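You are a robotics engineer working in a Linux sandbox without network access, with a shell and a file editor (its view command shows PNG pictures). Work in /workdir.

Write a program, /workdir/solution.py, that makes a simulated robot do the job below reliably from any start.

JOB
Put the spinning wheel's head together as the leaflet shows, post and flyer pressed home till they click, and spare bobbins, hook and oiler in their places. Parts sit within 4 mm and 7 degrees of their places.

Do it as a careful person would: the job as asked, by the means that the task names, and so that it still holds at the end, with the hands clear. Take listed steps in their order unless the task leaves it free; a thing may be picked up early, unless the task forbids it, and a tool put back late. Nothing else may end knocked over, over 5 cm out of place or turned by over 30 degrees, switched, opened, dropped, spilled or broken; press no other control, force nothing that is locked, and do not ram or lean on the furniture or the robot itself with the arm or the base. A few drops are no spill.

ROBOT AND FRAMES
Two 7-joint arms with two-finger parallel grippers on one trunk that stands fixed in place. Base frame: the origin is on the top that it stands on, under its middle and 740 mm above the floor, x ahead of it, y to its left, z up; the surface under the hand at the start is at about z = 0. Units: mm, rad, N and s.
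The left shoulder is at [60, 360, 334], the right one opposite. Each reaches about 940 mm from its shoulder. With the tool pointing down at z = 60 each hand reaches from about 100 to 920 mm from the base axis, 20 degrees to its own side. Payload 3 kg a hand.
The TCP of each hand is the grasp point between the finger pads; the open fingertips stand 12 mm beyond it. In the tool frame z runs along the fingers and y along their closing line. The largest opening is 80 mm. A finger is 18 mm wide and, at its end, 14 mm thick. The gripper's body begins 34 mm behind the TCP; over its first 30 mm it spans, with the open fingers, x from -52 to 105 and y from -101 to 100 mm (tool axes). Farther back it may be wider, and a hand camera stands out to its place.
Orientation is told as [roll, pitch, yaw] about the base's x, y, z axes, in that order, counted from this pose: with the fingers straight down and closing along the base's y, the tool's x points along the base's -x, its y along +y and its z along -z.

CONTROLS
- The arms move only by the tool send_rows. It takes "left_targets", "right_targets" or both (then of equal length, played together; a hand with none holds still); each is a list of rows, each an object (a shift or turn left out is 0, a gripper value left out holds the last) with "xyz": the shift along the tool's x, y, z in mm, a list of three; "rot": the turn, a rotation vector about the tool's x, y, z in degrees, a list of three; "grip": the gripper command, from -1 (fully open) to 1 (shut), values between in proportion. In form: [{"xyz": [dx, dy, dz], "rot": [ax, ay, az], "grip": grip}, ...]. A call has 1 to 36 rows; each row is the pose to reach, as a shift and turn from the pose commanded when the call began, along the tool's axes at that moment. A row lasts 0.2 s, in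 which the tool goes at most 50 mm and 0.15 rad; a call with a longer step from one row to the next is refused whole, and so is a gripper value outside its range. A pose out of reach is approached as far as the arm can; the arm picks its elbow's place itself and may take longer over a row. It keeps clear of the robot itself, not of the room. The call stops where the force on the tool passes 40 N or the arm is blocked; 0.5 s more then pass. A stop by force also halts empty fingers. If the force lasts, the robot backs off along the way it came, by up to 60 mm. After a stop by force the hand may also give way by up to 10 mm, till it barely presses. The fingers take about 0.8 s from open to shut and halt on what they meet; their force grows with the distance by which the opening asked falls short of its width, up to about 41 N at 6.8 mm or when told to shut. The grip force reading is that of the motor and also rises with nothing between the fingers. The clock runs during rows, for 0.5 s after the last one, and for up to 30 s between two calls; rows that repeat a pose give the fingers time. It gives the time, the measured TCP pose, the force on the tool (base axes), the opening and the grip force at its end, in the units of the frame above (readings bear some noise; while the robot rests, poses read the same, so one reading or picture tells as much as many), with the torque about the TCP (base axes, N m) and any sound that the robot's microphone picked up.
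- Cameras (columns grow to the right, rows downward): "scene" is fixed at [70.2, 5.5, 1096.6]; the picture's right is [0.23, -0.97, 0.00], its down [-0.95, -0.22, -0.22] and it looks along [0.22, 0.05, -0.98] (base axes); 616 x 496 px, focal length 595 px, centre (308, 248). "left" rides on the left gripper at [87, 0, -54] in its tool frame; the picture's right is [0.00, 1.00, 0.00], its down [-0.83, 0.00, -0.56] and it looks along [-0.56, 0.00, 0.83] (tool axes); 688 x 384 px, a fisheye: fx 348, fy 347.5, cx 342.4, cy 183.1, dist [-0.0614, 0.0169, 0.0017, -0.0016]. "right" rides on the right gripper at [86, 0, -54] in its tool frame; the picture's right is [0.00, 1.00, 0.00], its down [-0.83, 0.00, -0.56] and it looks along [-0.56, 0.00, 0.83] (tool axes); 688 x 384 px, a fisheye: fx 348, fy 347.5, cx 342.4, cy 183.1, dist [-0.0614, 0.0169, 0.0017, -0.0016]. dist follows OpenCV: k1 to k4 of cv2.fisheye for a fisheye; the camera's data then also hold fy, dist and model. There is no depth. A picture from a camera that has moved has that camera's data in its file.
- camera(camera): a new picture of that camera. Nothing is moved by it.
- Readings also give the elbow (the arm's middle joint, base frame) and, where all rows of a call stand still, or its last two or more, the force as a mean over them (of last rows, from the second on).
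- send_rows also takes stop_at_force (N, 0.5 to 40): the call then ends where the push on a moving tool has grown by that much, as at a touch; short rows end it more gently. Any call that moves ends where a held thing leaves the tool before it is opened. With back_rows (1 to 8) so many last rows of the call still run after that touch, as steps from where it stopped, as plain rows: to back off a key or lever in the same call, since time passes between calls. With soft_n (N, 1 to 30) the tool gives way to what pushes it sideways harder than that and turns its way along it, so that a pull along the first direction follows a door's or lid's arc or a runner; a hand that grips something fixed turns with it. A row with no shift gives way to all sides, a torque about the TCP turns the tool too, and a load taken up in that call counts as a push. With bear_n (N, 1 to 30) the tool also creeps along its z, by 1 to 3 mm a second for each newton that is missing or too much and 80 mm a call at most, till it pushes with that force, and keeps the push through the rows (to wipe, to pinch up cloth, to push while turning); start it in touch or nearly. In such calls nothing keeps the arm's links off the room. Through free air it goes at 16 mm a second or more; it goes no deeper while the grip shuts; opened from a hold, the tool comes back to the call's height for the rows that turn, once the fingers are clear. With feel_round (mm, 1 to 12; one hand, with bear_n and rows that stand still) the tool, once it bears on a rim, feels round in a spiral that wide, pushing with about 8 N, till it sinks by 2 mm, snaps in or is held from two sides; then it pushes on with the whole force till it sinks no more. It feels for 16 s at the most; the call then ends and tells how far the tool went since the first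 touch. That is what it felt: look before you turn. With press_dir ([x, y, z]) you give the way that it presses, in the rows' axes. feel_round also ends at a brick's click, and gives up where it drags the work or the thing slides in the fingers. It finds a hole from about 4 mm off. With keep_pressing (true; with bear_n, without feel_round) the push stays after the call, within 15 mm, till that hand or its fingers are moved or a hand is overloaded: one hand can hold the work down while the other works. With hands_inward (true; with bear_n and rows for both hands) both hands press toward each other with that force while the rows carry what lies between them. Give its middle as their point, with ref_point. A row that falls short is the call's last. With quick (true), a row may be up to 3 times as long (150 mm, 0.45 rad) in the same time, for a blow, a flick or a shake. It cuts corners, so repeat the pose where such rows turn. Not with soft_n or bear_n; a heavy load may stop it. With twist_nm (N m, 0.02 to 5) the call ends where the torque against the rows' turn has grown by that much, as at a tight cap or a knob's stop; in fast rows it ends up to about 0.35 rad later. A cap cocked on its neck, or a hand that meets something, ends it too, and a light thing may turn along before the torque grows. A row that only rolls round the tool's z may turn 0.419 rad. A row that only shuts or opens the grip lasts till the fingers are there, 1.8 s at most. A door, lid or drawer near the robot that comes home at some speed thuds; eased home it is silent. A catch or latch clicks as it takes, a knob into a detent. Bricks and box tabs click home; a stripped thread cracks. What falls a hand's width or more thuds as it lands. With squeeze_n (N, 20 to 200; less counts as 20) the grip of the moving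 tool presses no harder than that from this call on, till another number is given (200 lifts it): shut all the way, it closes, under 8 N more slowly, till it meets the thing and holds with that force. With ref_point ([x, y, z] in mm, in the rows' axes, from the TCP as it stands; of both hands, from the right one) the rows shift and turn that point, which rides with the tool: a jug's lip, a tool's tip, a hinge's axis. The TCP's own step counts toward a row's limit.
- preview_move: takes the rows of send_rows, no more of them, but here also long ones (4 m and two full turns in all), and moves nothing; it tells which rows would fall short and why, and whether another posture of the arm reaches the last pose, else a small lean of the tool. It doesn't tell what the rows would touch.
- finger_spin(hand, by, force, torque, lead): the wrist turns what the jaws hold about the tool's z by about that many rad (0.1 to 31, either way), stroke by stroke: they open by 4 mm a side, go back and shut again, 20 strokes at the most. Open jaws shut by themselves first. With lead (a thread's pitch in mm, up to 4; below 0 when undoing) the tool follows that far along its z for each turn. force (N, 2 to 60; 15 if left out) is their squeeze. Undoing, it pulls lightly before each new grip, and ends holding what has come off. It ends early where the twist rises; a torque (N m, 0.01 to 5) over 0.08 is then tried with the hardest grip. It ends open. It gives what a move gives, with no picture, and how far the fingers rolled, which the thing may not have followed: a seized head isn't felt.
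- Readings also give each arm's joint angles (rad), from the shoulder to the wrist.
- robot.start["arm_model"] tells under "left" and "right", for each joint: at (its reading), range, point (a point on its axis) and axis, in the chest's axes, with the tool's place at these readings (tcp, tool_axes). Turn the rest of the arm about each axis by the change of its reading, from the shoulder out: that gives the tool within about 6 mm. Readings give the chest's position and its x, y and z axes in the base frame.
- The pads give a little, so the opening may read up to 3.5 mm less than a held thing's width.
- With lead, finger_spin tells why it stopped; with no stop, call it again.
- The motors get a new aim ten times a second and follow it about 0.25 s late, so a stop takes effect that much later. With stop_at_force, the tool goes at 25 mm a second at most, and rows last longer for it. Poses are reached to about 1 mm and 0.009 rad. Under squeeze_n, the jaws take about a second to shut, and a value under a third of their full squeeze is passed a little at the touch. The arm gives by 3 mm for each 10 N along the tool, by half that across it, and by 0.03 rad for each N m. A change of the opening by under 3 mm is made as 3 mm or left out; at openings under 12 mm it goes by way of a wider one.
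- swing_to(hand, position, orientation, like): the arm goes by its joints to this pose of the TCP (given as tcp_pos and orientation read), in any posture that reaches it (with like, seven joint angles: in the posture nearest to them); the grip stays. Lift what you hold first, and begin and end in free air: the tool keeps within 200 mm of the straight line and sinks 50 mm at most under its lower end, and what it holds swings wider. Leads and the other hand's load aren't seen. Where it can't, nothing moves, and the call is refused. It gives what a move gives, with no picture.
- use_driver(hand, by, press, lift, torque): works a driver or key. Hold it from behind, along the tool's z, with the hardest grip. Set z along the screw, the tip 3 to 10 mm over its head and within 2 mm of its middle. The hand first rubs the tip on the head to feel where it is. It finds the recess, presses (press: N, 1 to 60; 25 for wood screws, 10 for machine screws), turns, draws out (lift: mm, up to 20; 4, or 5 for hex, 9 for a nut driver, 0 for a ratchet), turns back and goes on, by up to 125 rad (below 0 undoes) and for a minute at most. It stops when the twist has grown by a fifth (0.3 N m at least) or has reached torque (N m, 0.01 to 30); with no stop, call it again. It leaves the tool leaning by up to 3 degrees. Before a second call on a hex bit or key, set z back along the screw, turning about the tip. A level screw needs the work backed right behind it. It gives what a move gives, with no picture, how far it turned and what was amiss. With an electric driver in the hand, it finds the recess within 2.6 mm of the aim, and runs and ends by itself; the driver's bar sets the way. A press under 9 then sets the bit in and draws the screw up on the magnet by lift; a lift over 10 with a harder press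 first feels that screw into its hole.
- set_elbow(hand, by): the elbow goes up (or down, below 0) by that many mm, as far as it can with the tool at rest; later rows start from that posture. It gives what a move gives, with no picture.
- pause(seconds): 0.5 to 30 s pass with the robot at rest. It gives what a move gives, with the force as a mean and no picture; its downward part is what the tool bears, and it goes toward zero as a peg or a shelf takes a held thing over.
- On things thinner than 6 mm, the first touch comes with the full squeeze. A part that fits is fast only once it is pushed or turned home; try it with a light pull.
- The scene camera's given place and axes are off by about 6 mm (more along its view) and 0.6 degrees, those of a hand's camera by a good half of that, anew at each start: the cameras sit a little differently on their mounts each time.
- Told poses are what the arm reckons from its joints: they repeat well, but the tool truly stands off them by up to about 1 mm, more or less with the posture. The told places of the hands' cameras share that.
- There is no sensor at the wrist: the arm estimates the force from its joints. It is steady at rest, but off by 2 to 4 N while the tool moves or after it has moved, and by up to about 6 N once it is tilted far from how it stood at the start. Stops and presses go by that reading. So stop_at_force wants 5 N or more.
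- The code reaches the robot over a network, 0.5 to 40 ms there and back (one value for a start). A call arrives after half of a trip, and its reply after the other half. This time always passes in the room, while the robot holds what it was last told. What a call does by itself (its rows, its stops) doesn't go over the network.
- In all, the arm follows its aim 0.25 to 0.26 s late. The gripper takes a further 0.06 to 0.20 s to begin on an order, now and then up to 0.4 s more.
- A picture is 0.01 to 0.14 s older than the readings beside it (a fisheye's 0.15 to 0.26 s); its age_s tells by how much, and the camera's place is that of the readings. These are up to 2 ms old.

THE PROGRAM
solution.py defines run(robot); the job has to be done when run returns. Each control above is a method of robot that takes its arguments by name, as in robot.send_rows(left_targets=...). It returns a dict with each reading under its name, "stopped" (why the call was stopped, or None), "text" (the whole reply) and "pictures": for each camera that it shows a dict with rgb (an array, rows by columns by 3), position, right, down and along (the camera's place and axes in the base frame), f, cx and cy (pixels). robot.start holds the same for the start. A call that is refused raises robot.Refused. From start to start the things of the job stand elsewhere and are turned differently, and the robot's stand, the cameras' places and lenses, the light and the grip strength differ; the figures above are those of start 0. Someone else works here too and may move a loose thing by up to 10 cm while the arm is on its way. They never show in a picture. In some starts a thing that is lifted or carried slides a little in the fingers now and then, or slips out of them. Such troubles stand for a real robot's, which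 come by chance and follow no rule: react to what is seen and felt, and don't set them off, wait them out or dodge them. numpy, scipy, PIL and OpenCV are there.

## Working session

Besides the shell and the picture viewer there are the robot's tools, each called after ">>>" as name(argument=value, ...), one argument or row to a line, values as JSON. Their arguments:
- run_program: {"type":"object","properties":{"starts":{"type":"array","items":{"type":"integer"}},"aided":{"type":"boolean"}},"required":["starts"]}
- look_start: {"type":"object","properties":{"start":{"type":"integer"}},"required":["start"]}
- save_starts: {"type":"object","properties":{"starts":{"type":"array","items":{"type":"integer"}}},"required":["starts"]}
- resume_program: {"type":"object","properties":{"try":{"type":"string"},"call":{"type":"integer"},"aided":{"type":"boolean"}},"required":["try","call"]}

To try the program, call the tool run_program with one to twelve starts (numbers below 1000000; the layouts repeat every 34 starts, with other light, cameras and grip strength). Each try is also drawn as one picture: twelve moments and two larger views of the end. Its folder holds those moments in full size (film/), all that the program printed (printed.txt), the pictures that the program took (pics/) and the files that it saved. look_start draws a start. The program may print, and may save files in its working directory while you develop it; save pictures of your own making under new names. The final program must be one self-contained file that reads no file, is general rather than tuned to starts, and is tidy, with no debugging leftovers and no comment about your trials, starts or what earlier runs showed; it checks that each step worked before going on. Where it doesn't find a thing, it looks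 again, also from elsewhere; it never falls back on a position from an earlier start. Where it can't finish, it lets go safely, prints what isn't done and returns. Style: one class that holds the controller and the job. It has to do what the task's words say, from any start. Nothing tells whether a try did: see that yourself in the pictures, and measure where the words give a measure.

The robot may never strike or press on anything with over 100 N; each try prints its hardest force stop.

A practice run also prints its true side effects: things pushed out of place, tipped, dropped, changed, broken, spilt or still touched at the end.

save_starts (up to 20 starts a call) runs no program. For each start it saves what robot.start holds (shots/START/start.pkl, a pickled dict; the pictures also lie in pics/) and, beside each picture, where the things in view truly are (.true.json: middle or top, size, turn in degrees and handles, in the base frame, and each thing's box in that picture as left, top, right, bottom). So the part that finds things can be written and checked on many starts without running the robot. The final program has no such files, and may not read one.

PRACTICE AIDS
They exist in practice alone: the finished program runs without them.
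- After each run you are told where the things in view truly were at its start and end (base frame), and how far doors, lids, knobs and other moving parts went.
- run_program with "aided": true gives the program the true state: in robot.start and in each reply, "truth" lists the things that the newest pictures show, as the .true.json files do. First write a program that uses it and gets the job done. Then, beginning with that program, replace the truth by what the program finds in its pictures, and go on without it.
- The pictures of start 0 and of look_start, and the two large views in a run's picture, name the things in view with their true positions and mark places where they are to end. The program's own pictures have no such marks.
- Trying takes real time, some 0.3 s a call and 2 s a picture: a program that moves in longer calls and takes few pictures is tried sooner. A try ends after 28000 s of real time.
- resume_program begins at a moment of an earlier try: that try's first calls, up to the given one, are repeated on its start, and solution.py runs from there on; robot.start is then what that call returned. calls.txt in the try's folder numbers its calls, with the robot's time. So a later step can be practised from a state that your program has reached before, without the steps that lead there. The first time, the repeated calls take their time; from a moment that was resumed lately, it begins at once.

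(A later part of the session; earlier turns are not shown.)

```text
truly, at the end (base frame, mm): spinning head base middle [302.0, -226.0, 15.0], turned -2.0 degrees; whorl spindle middle [210.0, 121.0, 47.0], turned 24.0 degrees; leather washer middle [275.0, -394.0, 25.0], turned -178.0 degrees; empty bobbin middle [279.0, -492.0, 46.0], turned -178.0 degrees; tension knob middle [155.0, -86.0, 20.0], turned -18.0 degrees; blue threading hook middle [221.0, 224.0, 61.0], turned -54.0 degrees; yellow oiler middle [473.0, 87.0, 40.0], turned 156.0 degrees; steel bobbin pin middle [371.0, 148.0, 65.0], turned -54.0 degrees; red wool bobbin middle [349.0, -547.0, 63.0], turned -88.0 degrees; steel bobbin pin middle [326.0, 208.0, 65.0], turned -54.0 degrees; green wool bobbin middle [424.0, -544.0, 63.0], turned -88.0 degrees; bearing post middle [578.0, 282.0, 76.0], turned -85.0 degrees; wooden flyer middle [371.0, -439.0, 38.0], turned 89.0 degrees; brass candle cup middle [279.0, -830.0, 28.0], turned -90.0 degrees; brass candle cup middle [279.0, -890.0, 28.0], turned -90.0 degrees; brass candle cup middle [279.0, -770.0, 28.0], turned -90.0 degrees
  285 #137 v34    enter 1 True F (-0.7 1.0 -1.7)
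  286 #138 v34    PRESS_HOME left (-0.0 0.0 -1.0)
Setback with the post: the post did not click.
  292 #144 v34   DETOUR post
  292 #144 v34   SET_DOWN left (620.0 320.0 23.0)
  300 #148 v34    let go post F (-0.2 1.1 -1.6) w 39.9 rel (356.2 598.6 -7.8)
  302 #150 v34   TAKE post left hold 0 False (0.0 0.0 110.0) (0.0 0.0 -1.0) 40 0.0
  308 #152 v35   fit post (-1.3 -1.3 -0.0 -0.0 0.2 -1.2) sup 0.48 n 276 err(0.8 -1.3 -0.5) tilt 0
  313 #156 v35   took w 40.1 (-0.0 0.0 0.0 0.0 0.0 0.0)
  313 #156 v35   PUT left
  322 #161 v36    refit base True (-0.6 -0.9 0.0) sup 0.79 n 401* (-0.7 -1.0 -0.0) sup 0.81 n 401 err(-0.3 -2.7 -0.0) tilt 0 dyaw -0.1
  322 #161 v36    fit post (-0.3 0.2 0.3 0.1 0.6 0.1) sup 0.66 n 277 err(-0.6 -1.7 -0.6) tilt 1
  325 #163 v36    enter 1 True F (-1.0 0.1 -2.2)
  326 #164 v36    PRESS_HOME left (0.0 0.0 -1.0)
Setback with the post: the post did not click.
  332 #170 v36   PUT left
  333 #172 v37    refit base True (-0.3 -0.2 0.1) sup 0.51 n 402 (-0.3 1.9 -0.0) sup 0.77 n 409* err(-0.6 -0.8 0.0) tilt 0 dyaw -0.1
  333 #172 v37    fit post (-0.3 0.1 -0.2 0.1 -0.1 0.1) sup 0.63 n 277 err(-0.2 -1.8 -1.5) tilt 0
  336 #174 v37       ! stopped in row 5 (left hand): the force on the tool changed by as much as was asked; the commanded pose now lies on the row's line, as far along as th  F (-0.4 0.5 -2.6) (-0.7 -0.2 -1.0)
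  336 #175 v37    enter 1 False F (0.1 0.2 -4.1)
  336 #175 v37    OBSERVE left (240.0 -263.5 30.0)
  340 #179 v39    refit base True (0.8 -0.1 0.0) sup 0.76 n 1048* (1.3 -0.3 0.0) sup 0.77 n 1047 err(0.2 0.1 -0.0) tilt 0 dyaw -0.1
  340 #179 v39    fit post (1.6 -0.1 -1.4 0.2 -0.4 0.0) sup 0.53 n 703 err(0.8 -1.0 0.2) tilt 0
  343 #181 v39    enter 1 True F (0.4 0.9 -1.5)
  345 #182 v39    PRESS_HOME left (-0.0 -0.0 -1.0)
Setback with the post: the post did not click.
Stopped: the post could not be put in its place.
  350 #187 v39  DETOUR post
  350 #187 v39  SET_DOWN left (580.0 280.0 23.0)
  361 #194 v39      ! stopped in row 6 (left hand): the force on the tool changed by as much as was asked; the commanded pose now lies on the row's line, as far along as th  F (-0.2 0.3 -1.2) (-1.7 0.5 0.1)
  361 #194 v39   let go post F (-0.2 0.3 -1.2) w 39.9 rel (318.3 557.1 -6.4)
Not done: post, spindle, washer, empty bobbin, flyer, knob, inner pin, outer pin, red bobbin, green bobbin, oiler, hook.
real 1005 cpu 103 {'swing_to': (74, 302), 'camera': (40, 88), 'send_rows': (84, 205)}

start 78: the program ran to its end; ended at 558 s after 308 calls; force stops 0; side effects: none; picture: runs/022_start78/film.png
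truly, at the start (base frame, mm): spinning head base middle [228.0, 10.0, 15.0], turned -103.0 degrees; whorl spindle middle [264.0, 294.0, 47.0], turned -12.0 degrees; leather washer middle [258.0, -227.0, 25.0], turned -170.0 degrees; empty bobbin middle [277.0, -323.0, 46.0], turned -170.0 degrees; tension knob middle [466.0, 455.0, 20.0], turned 55.0 degrees; blue threading hook middle [334.0, 370.0, 61.0], turned -90.0 degrees; yellow oiler middle [514.0, 378.0, 40.0], turned -72.0 degrees; steel bobbin pin middle [409.0, 220.0, 65.0], turned -90.0 degrees; red wool bobbin middle [354.0, -367.0, 63.0], turned -80.0 degrees; steel bobbin pin middle [409.0, 295.0, 65.0], turned -90.0 degrees; green wool bobbin middle [428.0, -354.0, 63.0], turned -80.0 degrees; bearing post middle [422.0, 76.0, 18.0], turned 119.0 degrees; wooden flyer middle [359.0, -258.0, 38.0], turned 97.0 degrees; spinning head leaflet middle [612.0, -115.0, 133.0], turned -91.0 degrees; spindle parts board middle [331.0, 295.0, 25.0], turned -90.0 degrees; bobbin board middle [339.0, -299.0, 18.0], turned -80.0 degrees
truly, at the end (base frame, mm): spinning head base middle [227.0, 11.0, 15.0], turned -103.0 degrees; whorl spindle middle [193.0, 39.0, 124.0], turned -8.0 degrees; leather washer middle [197.0, 58.0, 124.0], turned 164.0 degrees; empty bobbin middle [187.0, 14.0, 123.0], turned 164.0 degrees; tension knob middle [203.0, 78.0, 160.0], turned -47.0 degrees; blue threading hook middle [285.0, 59.0, 61.0], turned -76.0 degrees; yellow oiler middle [297.0, 112.0, 46.0], turned -88.0 degrees; steel bobbin pin middle [247.0, -102.0, 65.0], turned -88.0 degrees; red wool bobbin middle [265.0, -24.0, 73.0], turned -163.0 degrees; steel bobbin pin middle [266.0, -24.0, 65.0], turned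 -103.0 degrees; green wool bobbin middle [248.0, -101.0, 73.0], turned 152.0 degrees; bearing post middle [202.0, 78.0, 82.0], turned 77.0 degrees; wooden flyer middle [182.0, -10.0, 123.0], turned 91.0 degrees; brass candle cup middle [279.0, -740.0, 28.0], turned -90.0 degrees; blue chime base middle [314.0, -900.0, 19.0], turned -90.0 degrees; red chime candle middle [359.0, -740.0, 51.0], turned -90.0 degrees
-0.1 0.7) tilt 0
  491 #267 v49    enter 1 True F (-3.3 2.3 -3.3)
  496 #268 v49    let go green bobbin F (-3.6 3.7 1.3) w 50.2 rel (-1.3 0.5 0.9)
  498 #271 v50   refit base True (0.1 -0.2 0.0) sup 0.54 n 2675* (0.2 0.4 0.1) sup 0.55 n 2682 err(-1.1 -0.8 -0.2) tilt 0 dyaw -0.1
  498 #271 v50   fit green bobbin (-0.9 0.6 0.2 0.2 -0.1 -0.0) sup 0.79 n 761 err(-0.4 -0.5 -0.4) tilt 0
  498 #271 v50   in_place green bobbin True
  498 #271 v50  SEE_TO oiler
  498 #271 v50   TAKE oiler left hold 4 False (0.0 0.0 47.0) (0.5 0.0 -0.9) 24 4
  510 #276 v51   fit oiler (-2.4 -0.4 0.0 -0.1 0.0 0.0) sup 0.75 n 525 err(-2.1 -0.5 0.0) tilt 0
  516 #280 v51   took w 23.1 (-0.1 0.0 -0.1 0.0 0.0 0.0)
  516 #280 v51   PUT left
  518 #283 v52    refit base True (-1.5 -0.5 0.2) sup 0.55 n 2001* (-1.7 -0.7 0.2) sup 0.55 n 2006 err(-2.6 -1.3 0.2) tilt 0 dyaw 0.0
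  518 #283 v52    fit oiler (-0.0 0.1 -0.8 -0.1 -0.1 0.0) sup 0.84 n 463 err(-1.5 -0.1 0.6) tilt 0
  522 #285 v52    enter 1 True F (-0.4 0.9 -0.4)
  524 #286 v52    let go oiler F (-0.7 0.4 -1.9) w 23.1 rel (-0.5 0.4 4.1)
  526 #289 v53   refit base True (1.3 0.3 -0.1) sup 0.59 n 2648* (1.5 0.4 -0.2) sup 0.61 n 2643 err(-0.3 -1.0 -0.2) tilt 0 dyaw -0.1
  526 #289 v53   fit oiler (0.1 -0.1 -0.1 0.3 -0.0 0.0) sup 0.75 n 408 err(-0.8 -0.1 -0.3) tilt 0
  526 #289 v53   in_place oiler True
  526 #289 v53  SEE_TO hook
  526 #289 v53   TAKE hook left hold 2 False (0.0 0.0 46.0) (-0.8 0.0 -0.6) 14 4
  537 #293 v54   refit spindle board True (0.9 0.7 0.0) sup 0.80 n 1608* (0.9 0.7 0.0) sup 0.81 n 1607 err(0.7 -0.6 -0.2) tilt 0 dyaw 0.1
  537 #293 v54   fit hook (0.3 -0.0 -0.1 -0.1 -0.1 0.0) sup 0.76 n 407 err(0.2 -0.6 -1.3) tilt 0
  542 #297 v54   took w 13.0 (0.2 0.0 0.4 0.0 0.0 0.0)
  542 #297 v54   PUT left
  545 #300 v55    refit base True (1.0 -0.3 0.2) sup 0.34 n 4311* (1.4 -0.9 0.0) sup 0.36 n 4247 err(0.6 -1.3 -0.2) tilt 0 dyaw 0.1
  545 #300 v55    fit hook (0.4 0.1 0.3 -0.1 1.2 -0.1) sup 0.69 n 585 err(0.2 -0.4 -1.0) tilt 1
  548 #302 v55    enter 1 True F (-3.2 0.2 -0.8)
  550 #303 v55    let go hook F (-2.1 -0.4 -3.1) w 13.0 rel (-1.0 0.2 4.7)
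  552 #306 v56   refit base True (-0.3 0.0 -0.3) sup 0.71 n 2792* (-0.3 0.0 -0.3) sup 0.70 n 2791 err(0.3 -1.3 -0.4) tilt 0 dyaw -0.2
  552 #306 v56   fit hook (0.2 0.0 -0.9 0.2 -0.0 0.0) sup 0.79 n 362 err(-0.3 -1.3 -2.3) tilt 0
  552 #306 v56   in_place hook True
The head is put together.
real 1183 cpu 123 {'swing_to': (105, 321), 'camera': (57, 99), 'send_rows': (146, 335)}

start 81: the program ran to its end; ended at 283 s after 93 calls; force stops 1, the hardest at 40 N; side effects: none; picture: runs/022_start81/film.png
truly, at the start (base frame, mm): spinning head base middle [256.0, -108.0, 15.0], turned -83.0 degrees; whorl spindle middle [188.0, 222.0, 47.0], turned 2.0 degrees; leather washer middle [259.0, -339.0, 25.0], turned -180.0 degrees; empty bobbin middle [261.0, -437.0, 46.0], turned -180.0 degrees; tension knob middle [418.0, 104.0, 20.0], turned -63.0 degrees; blue threading hook middle [237.0, 313.0, 61.0], turned -76.0 degrees; yellow oiler middle [516.0, 210.0, 40.0], turned 17.0 degrees; steel bobbin pin middle [347.0, 186.0, 65.0], turned -76.0 degrees; red wool bobbin middle [329.0, -494.0, 63.0], turned -90.0 degrees; steel bobbin pin middle [328.0, 258.0, 65.0], turned -76.0 degrees; green wool bobbin middle [404.0, -494.0, 63.0], turned -90.0 degrees; bearing post middle [394.0, -18.0, 18.0], turned -91.0 degrees; wooden flyer middle [354.0, -387.0, 38.0], turned 87.0 degrees; spinning head leaflet middle [557.0, -112.0, 133.0], turned -91.0 degrees; bobbin board middle [326.0, -424.0, 18.0], turned -90.0 degrees
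truly, at the end (base frame, mm): spinning head base middle [256.0, -108.0, 15.0], turned -83.0 degrees; whorl spindle middle [188.0, 222.0, 47.0], turned 2.0 degrees; leather washer middle [259.0, -339.0, 25.0], turned -180.0 degrees; empty bobbin middle [261.0, -437.0, 46.0], turned -180.0 degrees; tension knob middle [418.0, 104.0, 20.0], turned -63.0 degrees; blue threading hook middle [237.0, 313.0, 61.0], turned -76.0 degrees; yellow oiler middle [516.0, 210.0, 40.0], turned 17.0 degrees; steel bobbin pin middle [347.0, 186.0, 65.0], turned -76.0 degrees; red wool bobbin middle [329.0, -494.0, 63.0], turned -90.0 degrees; steel bobbin pin middle [328.0, 258.0, 65.0], turned -76.0 degrees; green wool bobbin middle [404.0, -494.0, 63.0], turned -90.0 degrees; bearing post middle [420.0, -13.0, 18.0], turned -82.0 degrees; wooden flyer middle [354.0, -387.0, 38.0], turned 87.0 degrees; brass candle cup middle [229.0, -840.0, 28.0], turned -90.0 degrees; brass candle cup middle [229.0, -780.0, 28.0], turned -90.0 degrees; red chime candle middle [309.0, -840.0, 51.0], turned -90.0 degrees
t (1.6 -0.6 -0.0 0.0 0.1 -0.0) sup 0.71 n 481 err(1.4 0.4 0.0) tilt 90
Setback with the post: the fingers did not close on the post.
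  157 #55 v16   MAKE_WAY post
  157 #55 v16    DETOUR post
  157 #55 v16    TAKE post right hold 67 True (-8.2 0.0 103.8) (0.9 0.0 -0.4) 40 None
  172 #57 v17    fit post (0.5 0.6 -0.0 -0.2 0.0 -0.9) sup 0.28 n 490 err(-8.3 -1.1 -0.2) tilt 90
  172 #57 v17    LOCATE post
  175 #59 v18     find post 1 0.38 (411.3 -58.9 18.0) err(1.1 9.3 0.0) tilt 90 0.37 0.32 0.30
  180 #61 v19     find post 1 0.52 (412.0 -68.0 18.0) err(0.9 0.2 -0.0) tilt 90 0.28 0.25 0.20
Setback with the post: the post had moved.
  180 #61 v19   MAKE_WAY post
  180 #61 v19    DETOUR post
  180 #61 v19    TAKE post right hold 71 True (-9.0 0.0 100.0) (1.0 0.0 0.0) 40 None
  200 #64 v20    fit post (0.1 -0.3 -0.1 0.5 -0.2 -0.0) sup 0.71 n 668 err(1.1 -0.1 0.3) tilt 90
Setback with the post: the fingers did not close on the post.
  207 #69 v20   MAKE_WAY post
  207 #69 v20    DETOUR post
  207 #69 v20    TAKE post right hold 71 True (-9.0 0.0 100.0) (1.0 0.0 0.0) 40 None
  221 #71 v21    fit post (2.4 0.4 0.0 0.1 0.1 0.7) sup 0.28 n 684 err(-5.2 -0.8 0.5) tilt 90
  221 #71 v21    LOCATE post
  224 #73 v22     find post 1 0.44 (417.7 -66.7 18.0) err(-1.6 0.4 -0.0) tilt 90 0.21 0.17 0.14
  229 #75 v23     find post 1 0.57 (420.4 -66.8 18.0) err(0.6 0.3 -0.0) tilt 90 0.25 0.20 0.17
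Setback with the post: the post had moved.
  229 #75 v23   MAKE_WAY post
  229 #75 v23    DETOUR post
  229 #75 v23    TAKE post right hold 71 True (-9.0 0.0 100.0) (1.0 0.0 0.0) 40 None
  247 #78 v24    fit post (-0.7 -0.8 0.0 0.4 0.0 -0.4) sup 0.74 n 659 err(0.4 -0.5 0.4) tilt 90
Setback with the post: the fingers did not close on the post.
  254 #83 v24   MAKE_WAY post
  254 #83 v24    DETOUR post
  254 #83 v24    TAKE post right hold 71 True (-9.0 0.0 100.0) (1.0 0.0 0.0) 40 None
  267 #85 v25    fit post (1.2 1.0 -0.0 -0.1 -0.1 0.9) sup 0.20 n 675 err(-6.2 -1.5 0.3) tilt 90
  267 #85 v25    LOCATE post
  272 #88 v26     find post 1 0.56 (428.4 -65.0 18.0) err(1.2 -0.0 -0.0) tilt 90 0.35 0.35 0.24
  276 #90 v27     find post 1 0.56 (427.6 -63.7 18.0) err(0.4 1.3 0.0) tilt 90 0.47 0.34 0.19
Setback with the post: the post had moved.
Stopped: the post could not be put in its place.
Not done: post, spindle, washer, empty bobbin, flyer, knob, inner pin, outer pin, red bobbin, green bobbin, oiler, hook.
real 807 cpu 151 {'swing_to': (49, 210), 'camera': (28, 66), 'send_rows': (16, 34)}

start 83: the program ran to its end; ended at 289 s after 84 calls; force stops 0; side effects: none; picture: runs/022_start83/film.png
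truly, at the start (base frame, mm): spinning head base middle [296.0, 109.0, 15.0], turned -178.0 degrees; whorl spindle middle [248.0, 465.0, 47.0], turned -2.0 degrees; empty bobbin middle [181.0, -184.0, 46.0], turned -157.0 degrees; tension knob middle [388.0, 307.0, 20.0], turned -32.0 degrees; blue threading hook middle [303.0, 552.0, 61.0], turned -80.0 degrees; yellow oiler middle [509.0, 406.0, 40.0], turned 106.0 degrees; steel bobbin pin middle [404.0, 418.0, 65.0], turned -80.0 degrees; red wool bobbin middle [266.0, -210.0, 63.0], turned -67.0 degrees; steel bobbin pin middle [391.0, 492.0, 65.0], turned -80.0 degrees; green wool bobbin middle [335.0, -180.0, 63.0], turned -67.0 degrees; bearing post middle [196.0, 261.0, 18.0], turned 55.0 degrees; wooden flyer middle [246.0, -101.0, 38.0], turned 110.0 degrees; spindle parts board middle [314.0, 478.0, 25.0], turned -80.0 degrees; spinning head leaflet middle [573.0, 124.0, 133.0], turned -88.0 degrees
truly, at the end (base frame, mm): spinning head base middle [296.0, 109.0, 15.0], turned -178.0 degrees; whorl spindle middle [248.0, 465.0, 47.0], turned 10.0 degrees; leather washer middle [141.0, -95.0, 25.0], turned -157.0 degrees; empty bobbin middle [181.0, -184.0, 46.0], turned -157.0 degrees; tension knob middle [388.0, 307.0, 20.0], turned -32.0 degrees; blue threading hook middle [303.0, 552.0, 61.0], turned -80.0 degrees; yellow oiler middle [509.0, 406.0, 40.0], turned 106.0 degrees; steel bobbin pin middle [407.0, 414.0, 65.0], turned -85.0 degrees; red wool bobbin middle [266.0, -210.0, 63.0], turned -67.0 degrees; steel bobbin pin middle [391.0, 492.0, 65.0], turned -80.0 degrees; green wool bobbin middle [335.0, -180.0, 63.0], turned -67.0 degrees; bearing post middle [196.0, 261.0, 18.0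], turned 55.0 degrees; wooden flyer middle [246.0, -101.0, 38.0], turned 110.0 degrees; steel bell bracket middle [259.0, -950.0, 39.0], turned -90.0 degrees; blue chime base middle [314.0, -750.0, 19.0], turned -90.0 degrees; brass vane wheel middle [374.0, -1070.0, 65.0], turned -90.0 degrees
mething outside); the commanded pose is now the measured one  F (0.9 1.2 -2.2) (-0.1 0.0 0.3)
Setback with the post: the fingers met something beside the post.
  183 #61 v17   MAKE_WAY post
  183 #61 v17    DETOUR post
  183 #61 v17    TAKE post left hold 77 True (7.8 0.0 3.5) (-0.9 0.0 0.5) 40 None
  198 #63 v18    fit post (0.7 0.6 -0.3 0.9 0.1 0.3) sup 0.57 n 498 err(0.0 0.6 -1.3) tilt 90
  201 #65 v18       ! stopped in row 1 (left hand): the arm was blocked (forearm on something outside); the commanded pose is now the measured one  F (0.9 -1.3 -0.4) (-1.7 0.3 0.4)
Setback with the post: the fingers met something beside the post.
  202 #66 v18   MAKE_WAY post
  202 #66 v18    DETOUR post
  202 #66 v18    TAKE post left hold 77 True (7.8 0.0 3.5) (-0.9 0.0 0.5) 40 None
  228 #71 v19    fit post (0.5 -0.0 -0.0 0.5 0.2 -0.2) sup 0.57 n 485 err(0.4 0.7 -1.6) tilt 90
  230 #72 v19       ! stopped in row 3 (left hand): the arm was blocked (forearm on something outside); the commanded pose is now the measured one  F (0.1 0.7 -3.3) (-1.3 1.1 -0.1)
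  231 #73 v19       ! stopped in row 1 (left hand): the arm was blocked (forearm on something outside); the commanded pose is now the measured one  F (1.4 0.1 -0.4) (-0.5 0.7 0.3)
Setback with the post: the fingers met something beside the post.
  232 #74 v19   MAKE_WAY post
  232 #74 v19    DETOUR post
  232 #74 v19    TAKE post left hold 77 True (7.8 0.0 3.5) (-0.9 0.0 0.5) 40 None
  246 #76 v20    fit post (-0.6 -0.3 0.1 0.2 0.1 0.3) sup 0.59 n 469 err(0.0 0.2 -1.6) tilt 90
  248 #77 v20       ! stopped in row 3 (left hand): the arm was blocked (forearm on something outside); the commanded pose is now the measured one  F (-0.1 0.4 -0.9) (-1.0 0.8 0.6)
  249 #78 v20       ! stopped in row 1 (left hand): the arm was blocked (forearm on something outside); the commanded pose is now the measured one  F (0.7 -0.4 -0.5) (-1.1 0.6 0.1)
Setback with the post: the fingers met something beside the post.
  250 #79 v20   MAKE_WAY post
  250 #79 v20    DETOUR post
  250 #79 v20    DETOUR post
Setback with the post: no hand can take the post.
  250 #79 v20   MAKE_WAY post
  250 #79 v20    DETOUR post
  250 #79 v20    DETOUR post
Setback with the post: no hand can take the post.
Stopped: the post could not be put in its place.
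Not done: post, spindle, washer, empty bobbin, flyer, knob, inner pin, outer pin, red bobbin, green bobbin, oiler, hook.
real 819 cpu 148 {'swing_to': (50, 229), 'camera': (21, 56), 'send_rows': (13, 29)}

start 85: the program ran to its end; ended at 1004 s after 464 calls; force stops 0; side effects: none; picture: runs/022_start85/film.png
truly, at the start (base frame, mm): spinning head base middle [307.0, -151.0, 15.0], turned -85.0 degrees; leather washer middle [216.0, -350.0, 25.0], turned 171.0 degrees; empty bobbin middle [203.0, -446.0, 46.0], turned 171.0 degrees; tension knob middle [429.0, 0.0, 20.0], turned 155.0 degrees; yellow oiler middle [474.0, 210.0, 40.0], turned 130.0 degrees; steel bobbin pin middle [297.0, 72.0, 65.0], turned -90.0 degrees; red wool bobbin middle [261.0, -514.0, 63.0], turned -99.0 degrees; steel bobbin pin middle [298.0, 147.0, 65.0], turned -90.0 degrees; green wool bobbin middle [335.0, -525.0, 63.0], turned -99.0 degrees; bearing post middle [123.0, -139.0, 18.0], turned 76.0 degrees; wooden flyer middle [302.0, -412.0, 38.0], turned 78.0 degrees; bobbin board middle [269.0, -444.0, 18.0], turned -99.0 degrees; spinning head leaflet middle [605.0, -252.0, 133.0], turned -95.0 degrees; red chime candle middle [359.0, -710.0, 51.0], turned -90.0 degrees; brass candle cup middle [279.0, -710.0, 28.0], turned -90.0 degrees; red chime candle middle [359.0, -770.0, 51.0], turned -90.0 degrees
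truly, at the end (base frame, mm): spinning head base middle [321.0, -137.0, 15.0], turned -64.0 degrees; whorl spindle middle [276.0, -136.0, 124.0], turned -159.0 degrees; leather washer middle [268.0, -119.0, 124.0], turned -154.0 degrees; empty bobbin middle [288.0, -160.0, 123.0], turned -154.0 degrees; tension knob middle [259.0, -100.0, 160.0], turned -177.0 degrees; blue threading hook middle [224.0, 223.0, 61.0], turned -90.0 degrees; yellow oiler middle [474.0, 210.0, 40.0], turned 130.0 degrees; steel bobbin pin middle [298.0, 72.0, 65.0], turned -90.0 degrees; red wool bobbin middle [440.0, -120.0, 43.0], turned 10.0 degrees; steel bobbin pin middle [283.0, 31.0, 30.0], turned -39.0 degrees; green wool bobbin middle [335.0, -525.0, 63.0], turned -99.0 degrees; bearing post middle [259.0, -101.0, 82.0], turned -64.0 degrees; wooden flyer middle [298.0, -181.0, 123.0], turned 140.0 degrees; brass candle cup middle [279.0, -830.0, 28.0], turned -90.0 degrees; brass candle cup middle [279.0, -890.0, 28.0], turned -90.0 degrees; brass candle cup middle [279.0, -770.0, 28.0], turned -90.0 degrees
 n 2533 err(0.5 -0.7 -0.0) tilt 0 dyaw 0.4
  866 #411 v72   MAKE_WAY inner pin
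  866 #411 v72    DETOUR inner pin
  866 #411 v72    BETTER_BASE inner pin
  866 #411 v72    DRAG base post (321.2 -137.1 0.0)
  877 #413 v73     refit base True (0.4 -1.0 -0.1) sup 0.55 n 2131* (0.6 -1.3 0.0) sup 0.60 n 2043 err(0.6 -1.1 -0.2) tilt 0 dyaw 0.2
  885 #418 v73   MAKE_WAY inner pin
  885 #418 v73    DETOUR inner pin
  885 #418 v73    BETTER_BASE inner pin
  885 #418 v73    DRAG base post (321.2 -137.1 0.0)
  895 #420 v74     refit base True (0.2 -0.8 -0.1) sup 0.56 n 2070* (0.4 -1.0 0.0) sup 0.59 n 2040 err(0.8 -1.2 -0.1) tilt 0 dyaw 0.3
  903 #425 v74   MAKE_WAY inner pin
  903 #425 v74    DETOUR inner pin
  903 #425 v74    BETTER_BASE inner pin
  903 #425 v74    DRAG base post (321.2 -137.1 0.0)
  913 #427 v75     refit base True (-0.3 0.0 -0.0) sup 0.59 n 2139* (-0.3 0.0 -0.0) sup 0.59 n 2139 err(0.6 -0.0 0.0) tilt 0 dyaw 0.5
Setback with the inner pin: there is no way to bring the inner pin to its place.
  921 #432 v75   MAKE_WAY inner pin
  921 #432 v75    DETOUR inner pin
  921 #432 v75    BETTER_BASE inner pin
  921 #432 v75    DRAG base post (321.2 -137.1 0.0)
  932 #434 v76     refit base True (0.7 -1.0 -0.2) sup 0.52 n 2038* (1.0 -1.4 -0.1) sup 0.61 n 2015 err(0.8 -0.3 -0.1) tilt 0 dyaw 0.2
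  940 #439 v76   MAKE_WAY inner pin
  940 #439 v76    DETOUR inner pin
  940 #439 v76    BETTER_BASE inner pin
  940 #439 v76    DRAG base post (321.2 -137.1 0.0)
  951 #441 v77     refit base True (0.6 -0.8 -0.2) sup 0.54 n 2059* (0.7 -0.9 -0.1) sup 0.60 n 2040 err(0.6 -0.3 -0.1) tilt 0 dyaw 0.4
  960 #446 v77   MAKE_WAY inner pin
  960 #446 v77    DETOUR inner pin
  960 #446 v77    BETTER_BASE inner pin
  960 #446 v77    DRAG base post (321.2 -137.1 0.0)
  969 #448 v78     refit base True (0.2 -0.5 -0.3) sup 0.55 n 2143* (0.4 -0.9 -0.3) sup 0.59 n 2050 err(0.7 -0.3 -0.1) tilt 0 dyaw 0.4
  977 #453 v78   MAKE_WAY inner pin
  977 #453 v78    DETOUR inner pin
  977 #453 v78    BETTER_BASE inner pin
  977 #453 v78    DRAG base post (321.2 -137.1 0.0)
  988 #455 v79     refit base True (0.6 -0.4 0.1) sup 0.59 n 2035* (0.7 -0.5 0.3) sup 0.57 n 2029 err(0.7 -0.1 -0.2) tilt 0 dyaw 0.4
Setback with the inner pin: there is no way to bring the inner pin to its place.
Stopped: the inner pin could not be put in its place.
Not done: inner pin, outer pin, red bobbin, green bobbin, oiler, hook.
real 2057 cpu 382 {'swing_to': (147, 535), 'camera': (80, 151), 'send_rows': (237, 587)}

start 90: the program ran to its end; ended at 465 s after 238 calls; force stops 0; side effects: none; picture: runs/022_start90/film.png
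truly, at the start (base frame, mm): spinning head base middle [317.0, -149.0, 15.0], turned 91.0 degrees; whorl spindle middle [243.0, 129.0, 47.0], turned -11.0 degrees; leather washer middle [299.0, -387.0, 25.0], turned 179.0 degrees; empty bobbin middle [299.0, -484.0, 46.0], turned 179.0 degrees; tension knob middle [471.0, 253.0, 20.0], turned 94.0 degrees; blue threading hook middle [312.0, 205.0, 61.0], turned -89.0 degrees; yellow oiler middle [132.0, 204.0, 40.0], turned -15.0 degrees; steel bobbin pin middle [389.0, 56.0, 65.0], turned -89.0 degrees; red wool bobbin middle [366.0, -543.0, 63.0], turned -91.0 degrees; steel bobbin pin middle [388.0, 131.0, 65.0], turned -89.0 degrees; green wool bobbin middle [441.0, -544.0, 63.0], turned -91.0 degrees; bearing post middle [141.0, -118.0, 18.0], turned 46.0 degrees; wooden flyer middle [393.0, -436.0, 38.0], turned 86.0 degrees; spinning head leaflet middle [597.0, -194.0, 133.0], turned -91.0 degrees; bobbin board middle [365.0, -473.0, 18.0], turned -91.0 degrees; spindle parts board middle [311.0, 130.0, 25.0], turned -89.0 degrees
truly, at the end (base frame, mm): spinning head base middle [314.0, -75.0, 15.0], turned 97.0 degrees; whorl spindle middle [235.0, -289.0, 17.0], turned 59.0 degrees; leather washer middle [299.0, -387.0, 25.0], turned 179.0 degrees; empty bobbin middle [299.0, -484.0, 46.0], turned 179.0 degrees; tension knob middle [471.0, 253.0, 20.0], turned 94.0 degrees; blue threading hook middle [288.0, 255.0, 61.0], turned -83.0 degrees; yellow oiler middle [132.0, 204.0, 40.0], turned -15.0 degrees; steel bobbin pin middle [381.0, 116.0, 65.0], turned -83.0 degrees; red wool bobbin middle [366.0, -543.0, 63.0], turned -91.0 degrees; steel bobbin pin middle [371.0, 190.0, 65.0], turned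 -83.0 degrees; green wool bobbin middle [441.0, -544.0, 63.0], turned -91.0 degrees; bearing post middle [362.0, -129.0, 82.0], turned 97.0 degrees; wooden flyer middle [393.0, -436.0, 38.0], turned 86.0 degrees; brass candle cup middle [279.0, -830.0, 28.0], turned -90.0 degrees; brass candle cup middle [279.0, -890.0, 28.0], turned -90.0 degrees; brass candle cup middle [279.0, -770.0, 28.0], turned -90.0 degrees
-73.8 0.0) tilt 0 dyaw -5.5
  364 #189 v34   fit spindle (-0.0 0.0 0.2 -0.0 -0.1 -0.0) sup 0.12 n 890 err(124.4 60.5 109.1) tilt 99
  364 #189 v34   in_place spindle False
  364 #189 v34   LOCATE spindle
  367 #191 v35    find spindle 1 0.19 (273.8 -322.3 26.8) err(-9.1 3.3 0.2) tilt 99 0.14 0.10 0.08
  383 #198 v36    find spindle 1 0.50 (284.3 -323.6 26.8) err(0.1 0.2 0.2) tilt 99 0.19 0.16 0.14
Setback with the spindle: the spindle did not stay in its place.
  383 #198 v36   MAKE_WAY spindle
  383 #198 v36    DETOUR spindle
  383 #198 v36    BETTER_BASE spindle
  383 #198 v36    DRAG base post (356.3 -149.2 -0.0)
  393 #202 v37     refit base False (0.0 0.0 -0.0) sup 0.05 n 508 (-1.0 -1.7 2.2) sup 0.13 n 508 err(3.3 -73.8 0.0) tilt 0 dyaw -5.5
Setback with the spindle: the fingers did not close on the post.
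  400 #206 v37   MAKE_WAY spindle
  400 #206 v37    DETOUR spindle
  400 #206 v37    BETTER_BASE spindle
  400 #206 v37    DRAG base post (356.3 -149.2 -0.0)
  407 #209 v38     refit base False (-0.0 -0.0 -0.0) sup 0.06 n 504 (-0.2 -0.6 2.0) sup 0.14 n 508 err(3.3 -73.8 0.0) tilt 0 dyaw -5.5
Setback with the spindle: the fingers did not close on the post.
  414 #213 v38   MAKE_WAY spindle
  414 #213 v38    DETOUR spindle
  414 #213 v38    BETTER_BASE spindle
  414 #213 v38    DRAG base post (356.3 -149.2 -0.0)
  422 #216 v39     refit base False (0.1 0.0 -0.0) sup 0.05 n 504 (-0.1 0.1 2.0) sup 0.13 n 512 err(3.3 -73.8 0.0) tilt 0 dyaw -5.5
Setback with the spindle: the fingers did not close on the post.
  429 #220 v39   MAKE_WAY spindle
  429 #220 v39    DETOUR spindle
  429 #220 v39    BETTER_BASE spindle
  429 #220 v39    DRAG base post (356.3 -149.2 -0.0)
  436 #223 v40     refit base False (-0.0 -0.1 -0.0) sup 0.07 n 508 (-0.5 0.5 1.9) sup 0.13 n 510 err(3.3 -73.8 0.0) tilt 0 dyaw -5.5
Setback with the spindle: the fingers did not close on the post.
  443 #227 v40   MAKE_WAY spindle
  443 #227 v40    DETOUR spindle
  443 #227 v40    BETTER_BASE spindle
  443 #227 v40    DRAG base post (356.3 -149.2 -0.0)
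  450 #230 v41     refit base False (0.1 0.0 0.0) sup 0.06 n 507 (-0.0 0.1 1.9) sup 0.14 n 517 err(3.3 -73.8 0.0) tilt 0 dyaw -5.5
Setback with the spindle: the fingers did not close on the post.
Stopped: the spindle could not be put in its place.
Not done: spindle, washer, empty bobbin, flyer, knob, inner pin, outer pin, red bobbin, green bobbin, oiler, hook.
real 1097 cpu 130 {'swing_to': (77, 288), 'camera': (42, 92), 'send_rows': (119, 266)}

start 94: the program ran to its end; ended at 913 s after 534 calls; force stops 0; side effects: none; picture: runs/022_start94/film.png
truly, at the start (base frame, mm): spinning head base middle [297.0, 338.0, 15.0], turned 176.0 degrees; whorl spindle middle [264.0, 644.0, 47.0], turned -12.0 degrees; leather washer middle [152.0, 94.0, 25.0], turned -141.0 degrees; empty bobbin middle [214.0, 19.0, 46.0], turned -141.0 degrees; tension knob middle [529.0, 728.0, 20.0], turned -110.0 degrees; blue threading hook middle [334.0, 720.0, 61.0], turned -90.0 degrees; yellow oiler middle [459.0, 499.0, 40.0], turned -41.0 degrees; steel bobbin pin middle [409.0, 570.0, 65.0], turned -90.0 degrees; red wool bobbin middle [303.0, 17.0, 63.0], turned -51.0 degrees; steel bobbin pin middle [409.0, 645.0, 65.0], turned -90.0 degrees; green wool bobbin middle [361.0, 64.0, 63.0], turned -51.0 degrees; bearing post middle [92.0, 528.0, 18.0], turned 60.0 degrees; wooden flyer middle [255.0, 116.0, 38.0], turned 126.0 degrees; chimes leaflet middle [598.0, -550.0, 133.0], turned -90.0 degrees; spinning head leaflet middle [611.0, 426.0, 133.0], turned -90.0 degrees; red chime candle middle [359.0, -330.0, 51.0], turned -90.0 degrees
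truly, at the end (base frame, mm): spinning head base middle [336.0, 340.0, 15.0], turned -163.0 degrees; whorl spindle middle [343.0, 384.0, 124.0], turned -72.0 degrees; leather washer middle [360.0, 390.0, 124.0], turned -73.0 degrees; empty bobbin middle [317.0, 377.0, 123.0], turned -72.0 degrees; tension knob middle [381.0, 396.0, 160.0], turned -92.0 degrees; blue threading hook middle [406.0, 315.0, 61.0], turned -159.0 degrees; yellow oiler middle [459.0, 331.0, 46.0], turned -38.0 degrees; steel bobbin pin middle [248.0, 267.0, 65.0], turned 123.0 degrees; red wool bobbin middle [325.0, 291.0, 73.0], turned 2.0 degrees; steel bobbin pin middle [325.0, 290.0, 65.0], turned -163.0 degrees; green wool bobbin middle [248.0, 267.0, 73.0], turned -102.0 degrees; bearing post middle [381.0, 396.0, 82.0], turned -163.0 degrees; wooden flyer middle [295.0, 370.0, 123.0], turned 15.0 degrees; brass vane wheel middle [374.0, -870.0, 65.0], turned -90.0 degrees; steel bell bracket middle [259.0, -750.0, 39.0], turned -90.0 degrees; chime parts board middle [336.0, -815.0, 46.0], turned -90.0 degrees
 -0.2) tilt 0
  844 #486 v72    enter 1 True F (0.9 -0.4 -0.7)
  851 #489 v72    let go green bobbin F (0.2 -0.8 0.8) w 50.2 rel (0.9 0.5 0.7)
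  853 #492 v73   refit base True (-0.3 -0.0 -0.0) sup 0.56 n 2778* (-0.3 -0.0 -0.1) sup 0.55 n 2777 err(-2.0 2.3 0.2) tilt 0 dyaw 0.1
  853 #492 v73   fit green bobbin (0.3 -0.1 0.1 -0.1 0.2 0.0) sup 0.73 n 744 err(-1.3 1.4 -0.1) tilt 0
  853 #492 v73   in_place green bobbin True
  853 #492 v73  SEE_TO oiler
  853 #492 v73   TAKE oiler left hold 1 False (0.0 0.0 50.0) (-0.3 0.0 -1.0) 24 4
  866 #500 v74   fit oiler (-1.1 -0.7 0.0 -0.3 -0.6 0.0) sup 0.81 n 512 err(-0.0 -0.5 0.0) tilt 0
  872 #504 v74   took w 23.1 (-0.1 0.0 -0.0 0.0 0.0 0.0)
  872 #504 v74   PUT left
  874 #507 v75    refit base True (0.7 0.6 0.1) sup 0.23 n 1245 (2.2 -5.3 1.1) sup 0.32 n 1241* err(0.3 -3.0 0.0) tilt 0 dyaw 1.2
  874 #507 v75    fit oiler (-0.7 0.1 -0.8 0.1 0.1 0.0) sup 0.68 n 643 err(-0.3 -0.1 0.8) tilt 1
  878 #509 v75    enter 1 True F (0.5 0.3 0.6)
  879 #510 v75    let go oiler F (0.6 0.7 0.6) w 23.1 rel (-0.4 -0.8 4.5)
  881 #513 v76   refit base True (-0.2 1.4 -0.5) sup 0.52 n 1847* (-0.4 2.7 -1.1) sup 0.55 n 1845 err(0.0 -1.6 0.0) tilt 0 dyaw 0.7
  881 #513 v76   fit oiler (0.1 0.0 1.3 0.3 0.6 -0.0) sup 0.85 n 396 err(-0.2 -0.4 1.3) tilt 0
  881 #513 v76   in_place oiler True
  881 #513 v76  SEE_TO hook
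  881 #513 v76   TAKE hook left hold 10 False (3.2 0.0 49.8) (-0.6 0.0 -0.8) 14 14
  889 #517 v77   refit spindle board True (0.1 -1.4 -0.1) sup 0.83 n 1676* (0.1 -1.4 -0.1) sup 0.83 n 1675 err(0.8 -0.8 -0.4) tilt 0 dyaw 0.1
  889 #517 v77   fit hook (0.1 0.1 -0.0 0.1 -0.1 -0.0) sup 0.90 n 264 err(0.2 -0.8 -1.3) tilt 0
  894 #521 v77   took w 12.9 (0.4 0.0 -0.0 0.0 0.0 0.0)
  894 #521 v77   PUT left
  900 #525 v78    refit base True (-0.7 -0.2 -0.1) sup 0.37 n 4276 (-0.7 1.6 -0.9) sup 0.50 n 4254* err(-0.7 -0.0 -0.5) tilt 0 dyaw -0.1
  900 #525 v78    fit hook (-0.2 0.1 -0.3 0.0 -0.0 0.0) sup 0.71 n 549 err(-0.4 -0.2 -0.7) tilt 0
  903 #527 v78    enter 1 True F (-0.9 0.4 -1.0)
  904 #528 v78    let go hook F (-0.8 0.3 -1.3) w 13.2 rel (-0.4 -0.0 14.7)
  906 #531 v79   refit base True (0.1 0.4 -0.0) sup 0.64 n 3084* (0.1 0.4 -0.0) sup 0.65 n 3084 err(-0.6 0.3 -0.4) tilt 0 dyaw -0.1
  906 #531 v79   fit hook (-0.1 -0.1 0.4 -0.1 0.1 -0.0) sup 0.89 n 247 err(-0.1 -0.4 -1.0) tilt 0
  906 #531 v79   in_place hook True
The head is put together.
real 1784 cpu 193 {'swing_to': (188, 519), 'camera': (80, 140), 'send_rows': (266, 591)}

start 98: the program ran to its end; ended at 866 s after 430 calls; force stops 0; side effects: none; picture: runs/022_start98/film.png
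truly, at the start (base frame, mm): spinning head base middle [250.0, -137.0, 15.0], turned 24.0 degrees; whorl spindle middle [264.0, 194.0, 47.0], turned -12.0 degrees; leather washer middle [235.0, -336.0, 25.0], turned -172.0 degrees; empty bobbin middle [249.0, -432.0, 46.0], turned -172.0 degrees; tension knob middle [150.0, 76.0, 20.0], turned -175.0 degrees; blue threading hook middle [334.0, 270.0, 61.0], turned -90.0 degrees; yellow oiler middle [563.0, 163.0, 40.0], turned 30.0 degrees; steel bobbin pin middle [409.0, 120.0, 65.0], turned -90.0 degrees; red wool bobbin middle [324.0, -480.0, 63.0], turned -82.0 degrees; steel bobbin pin middle [409.0, 195.0, 65.0], turned -90.0 degrees; green wool bobbin middle [398.0, -470.0, 63.0], turned -82.0 degrees; bearing post middle [486.0, 128.0, 18.0], turned -102.0 degrees; wooden flyer middle [335.0, -371.0, 38.0], turned 94.0 degrees; spinning head leaflet middle [588.0, -197.0, 133.0], turned -79.0 degrees; bobbin board middle [312.0, -411.0, 18.0], turned -82.0 degrees; red chime candle middle [359.0, -660.0, 51.0], turned -90.0 degrees
truly, at the end (base frame, mm): spinning head base middle [261.0, -126.0, 15.0], turned 24.0 degrees; whorl spindle middle [167.0, -229.0, 37.0], turned -93.0 degrees; leather washer middle [235.0, -336.0, 25.0], turned -172.0 degrees; empty bobbin middle [249.0, -432.0, 46.0], turned -172.0 degrees; tension knob middle [150.0, 76.0, 20.0], turned -175.0 degrees; blue threading hook middle [334.0, 270.0, 61.0], turned -90.0 degrees; yellow oiler middle [563.0, 163.0, 40.0], turned 30.0 degrees; steel bobbin pin middle [409.0, 120.0, 65.0], turned -90.0 degrees; red wool bobbin middle [324.0, -480.0, 63.0], turned -82.0 degrees; steel bobbin pin middle [409.0, 195.0, 65.0],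 turned -90.0 degrees; green wool bobbin middle [398.0, -470.0, 63.0], turned -82.0 degrees; bearing post middle [222.0, -188.0, 82.0], turned 25.0 degrees; wooden flyer middle [335.0, -371.0, 38.0], turned 94.0 degrees; brass candle cup middle [279.0, -840.0, 28.0], turned -90.0 degrees; brass candle cup middle [279.0, -780.0, 28.0], turned -90.0 degrees; red chime candle middle [359.0, -840.0, 51.0], turned -90.0 degrees
 to be found.
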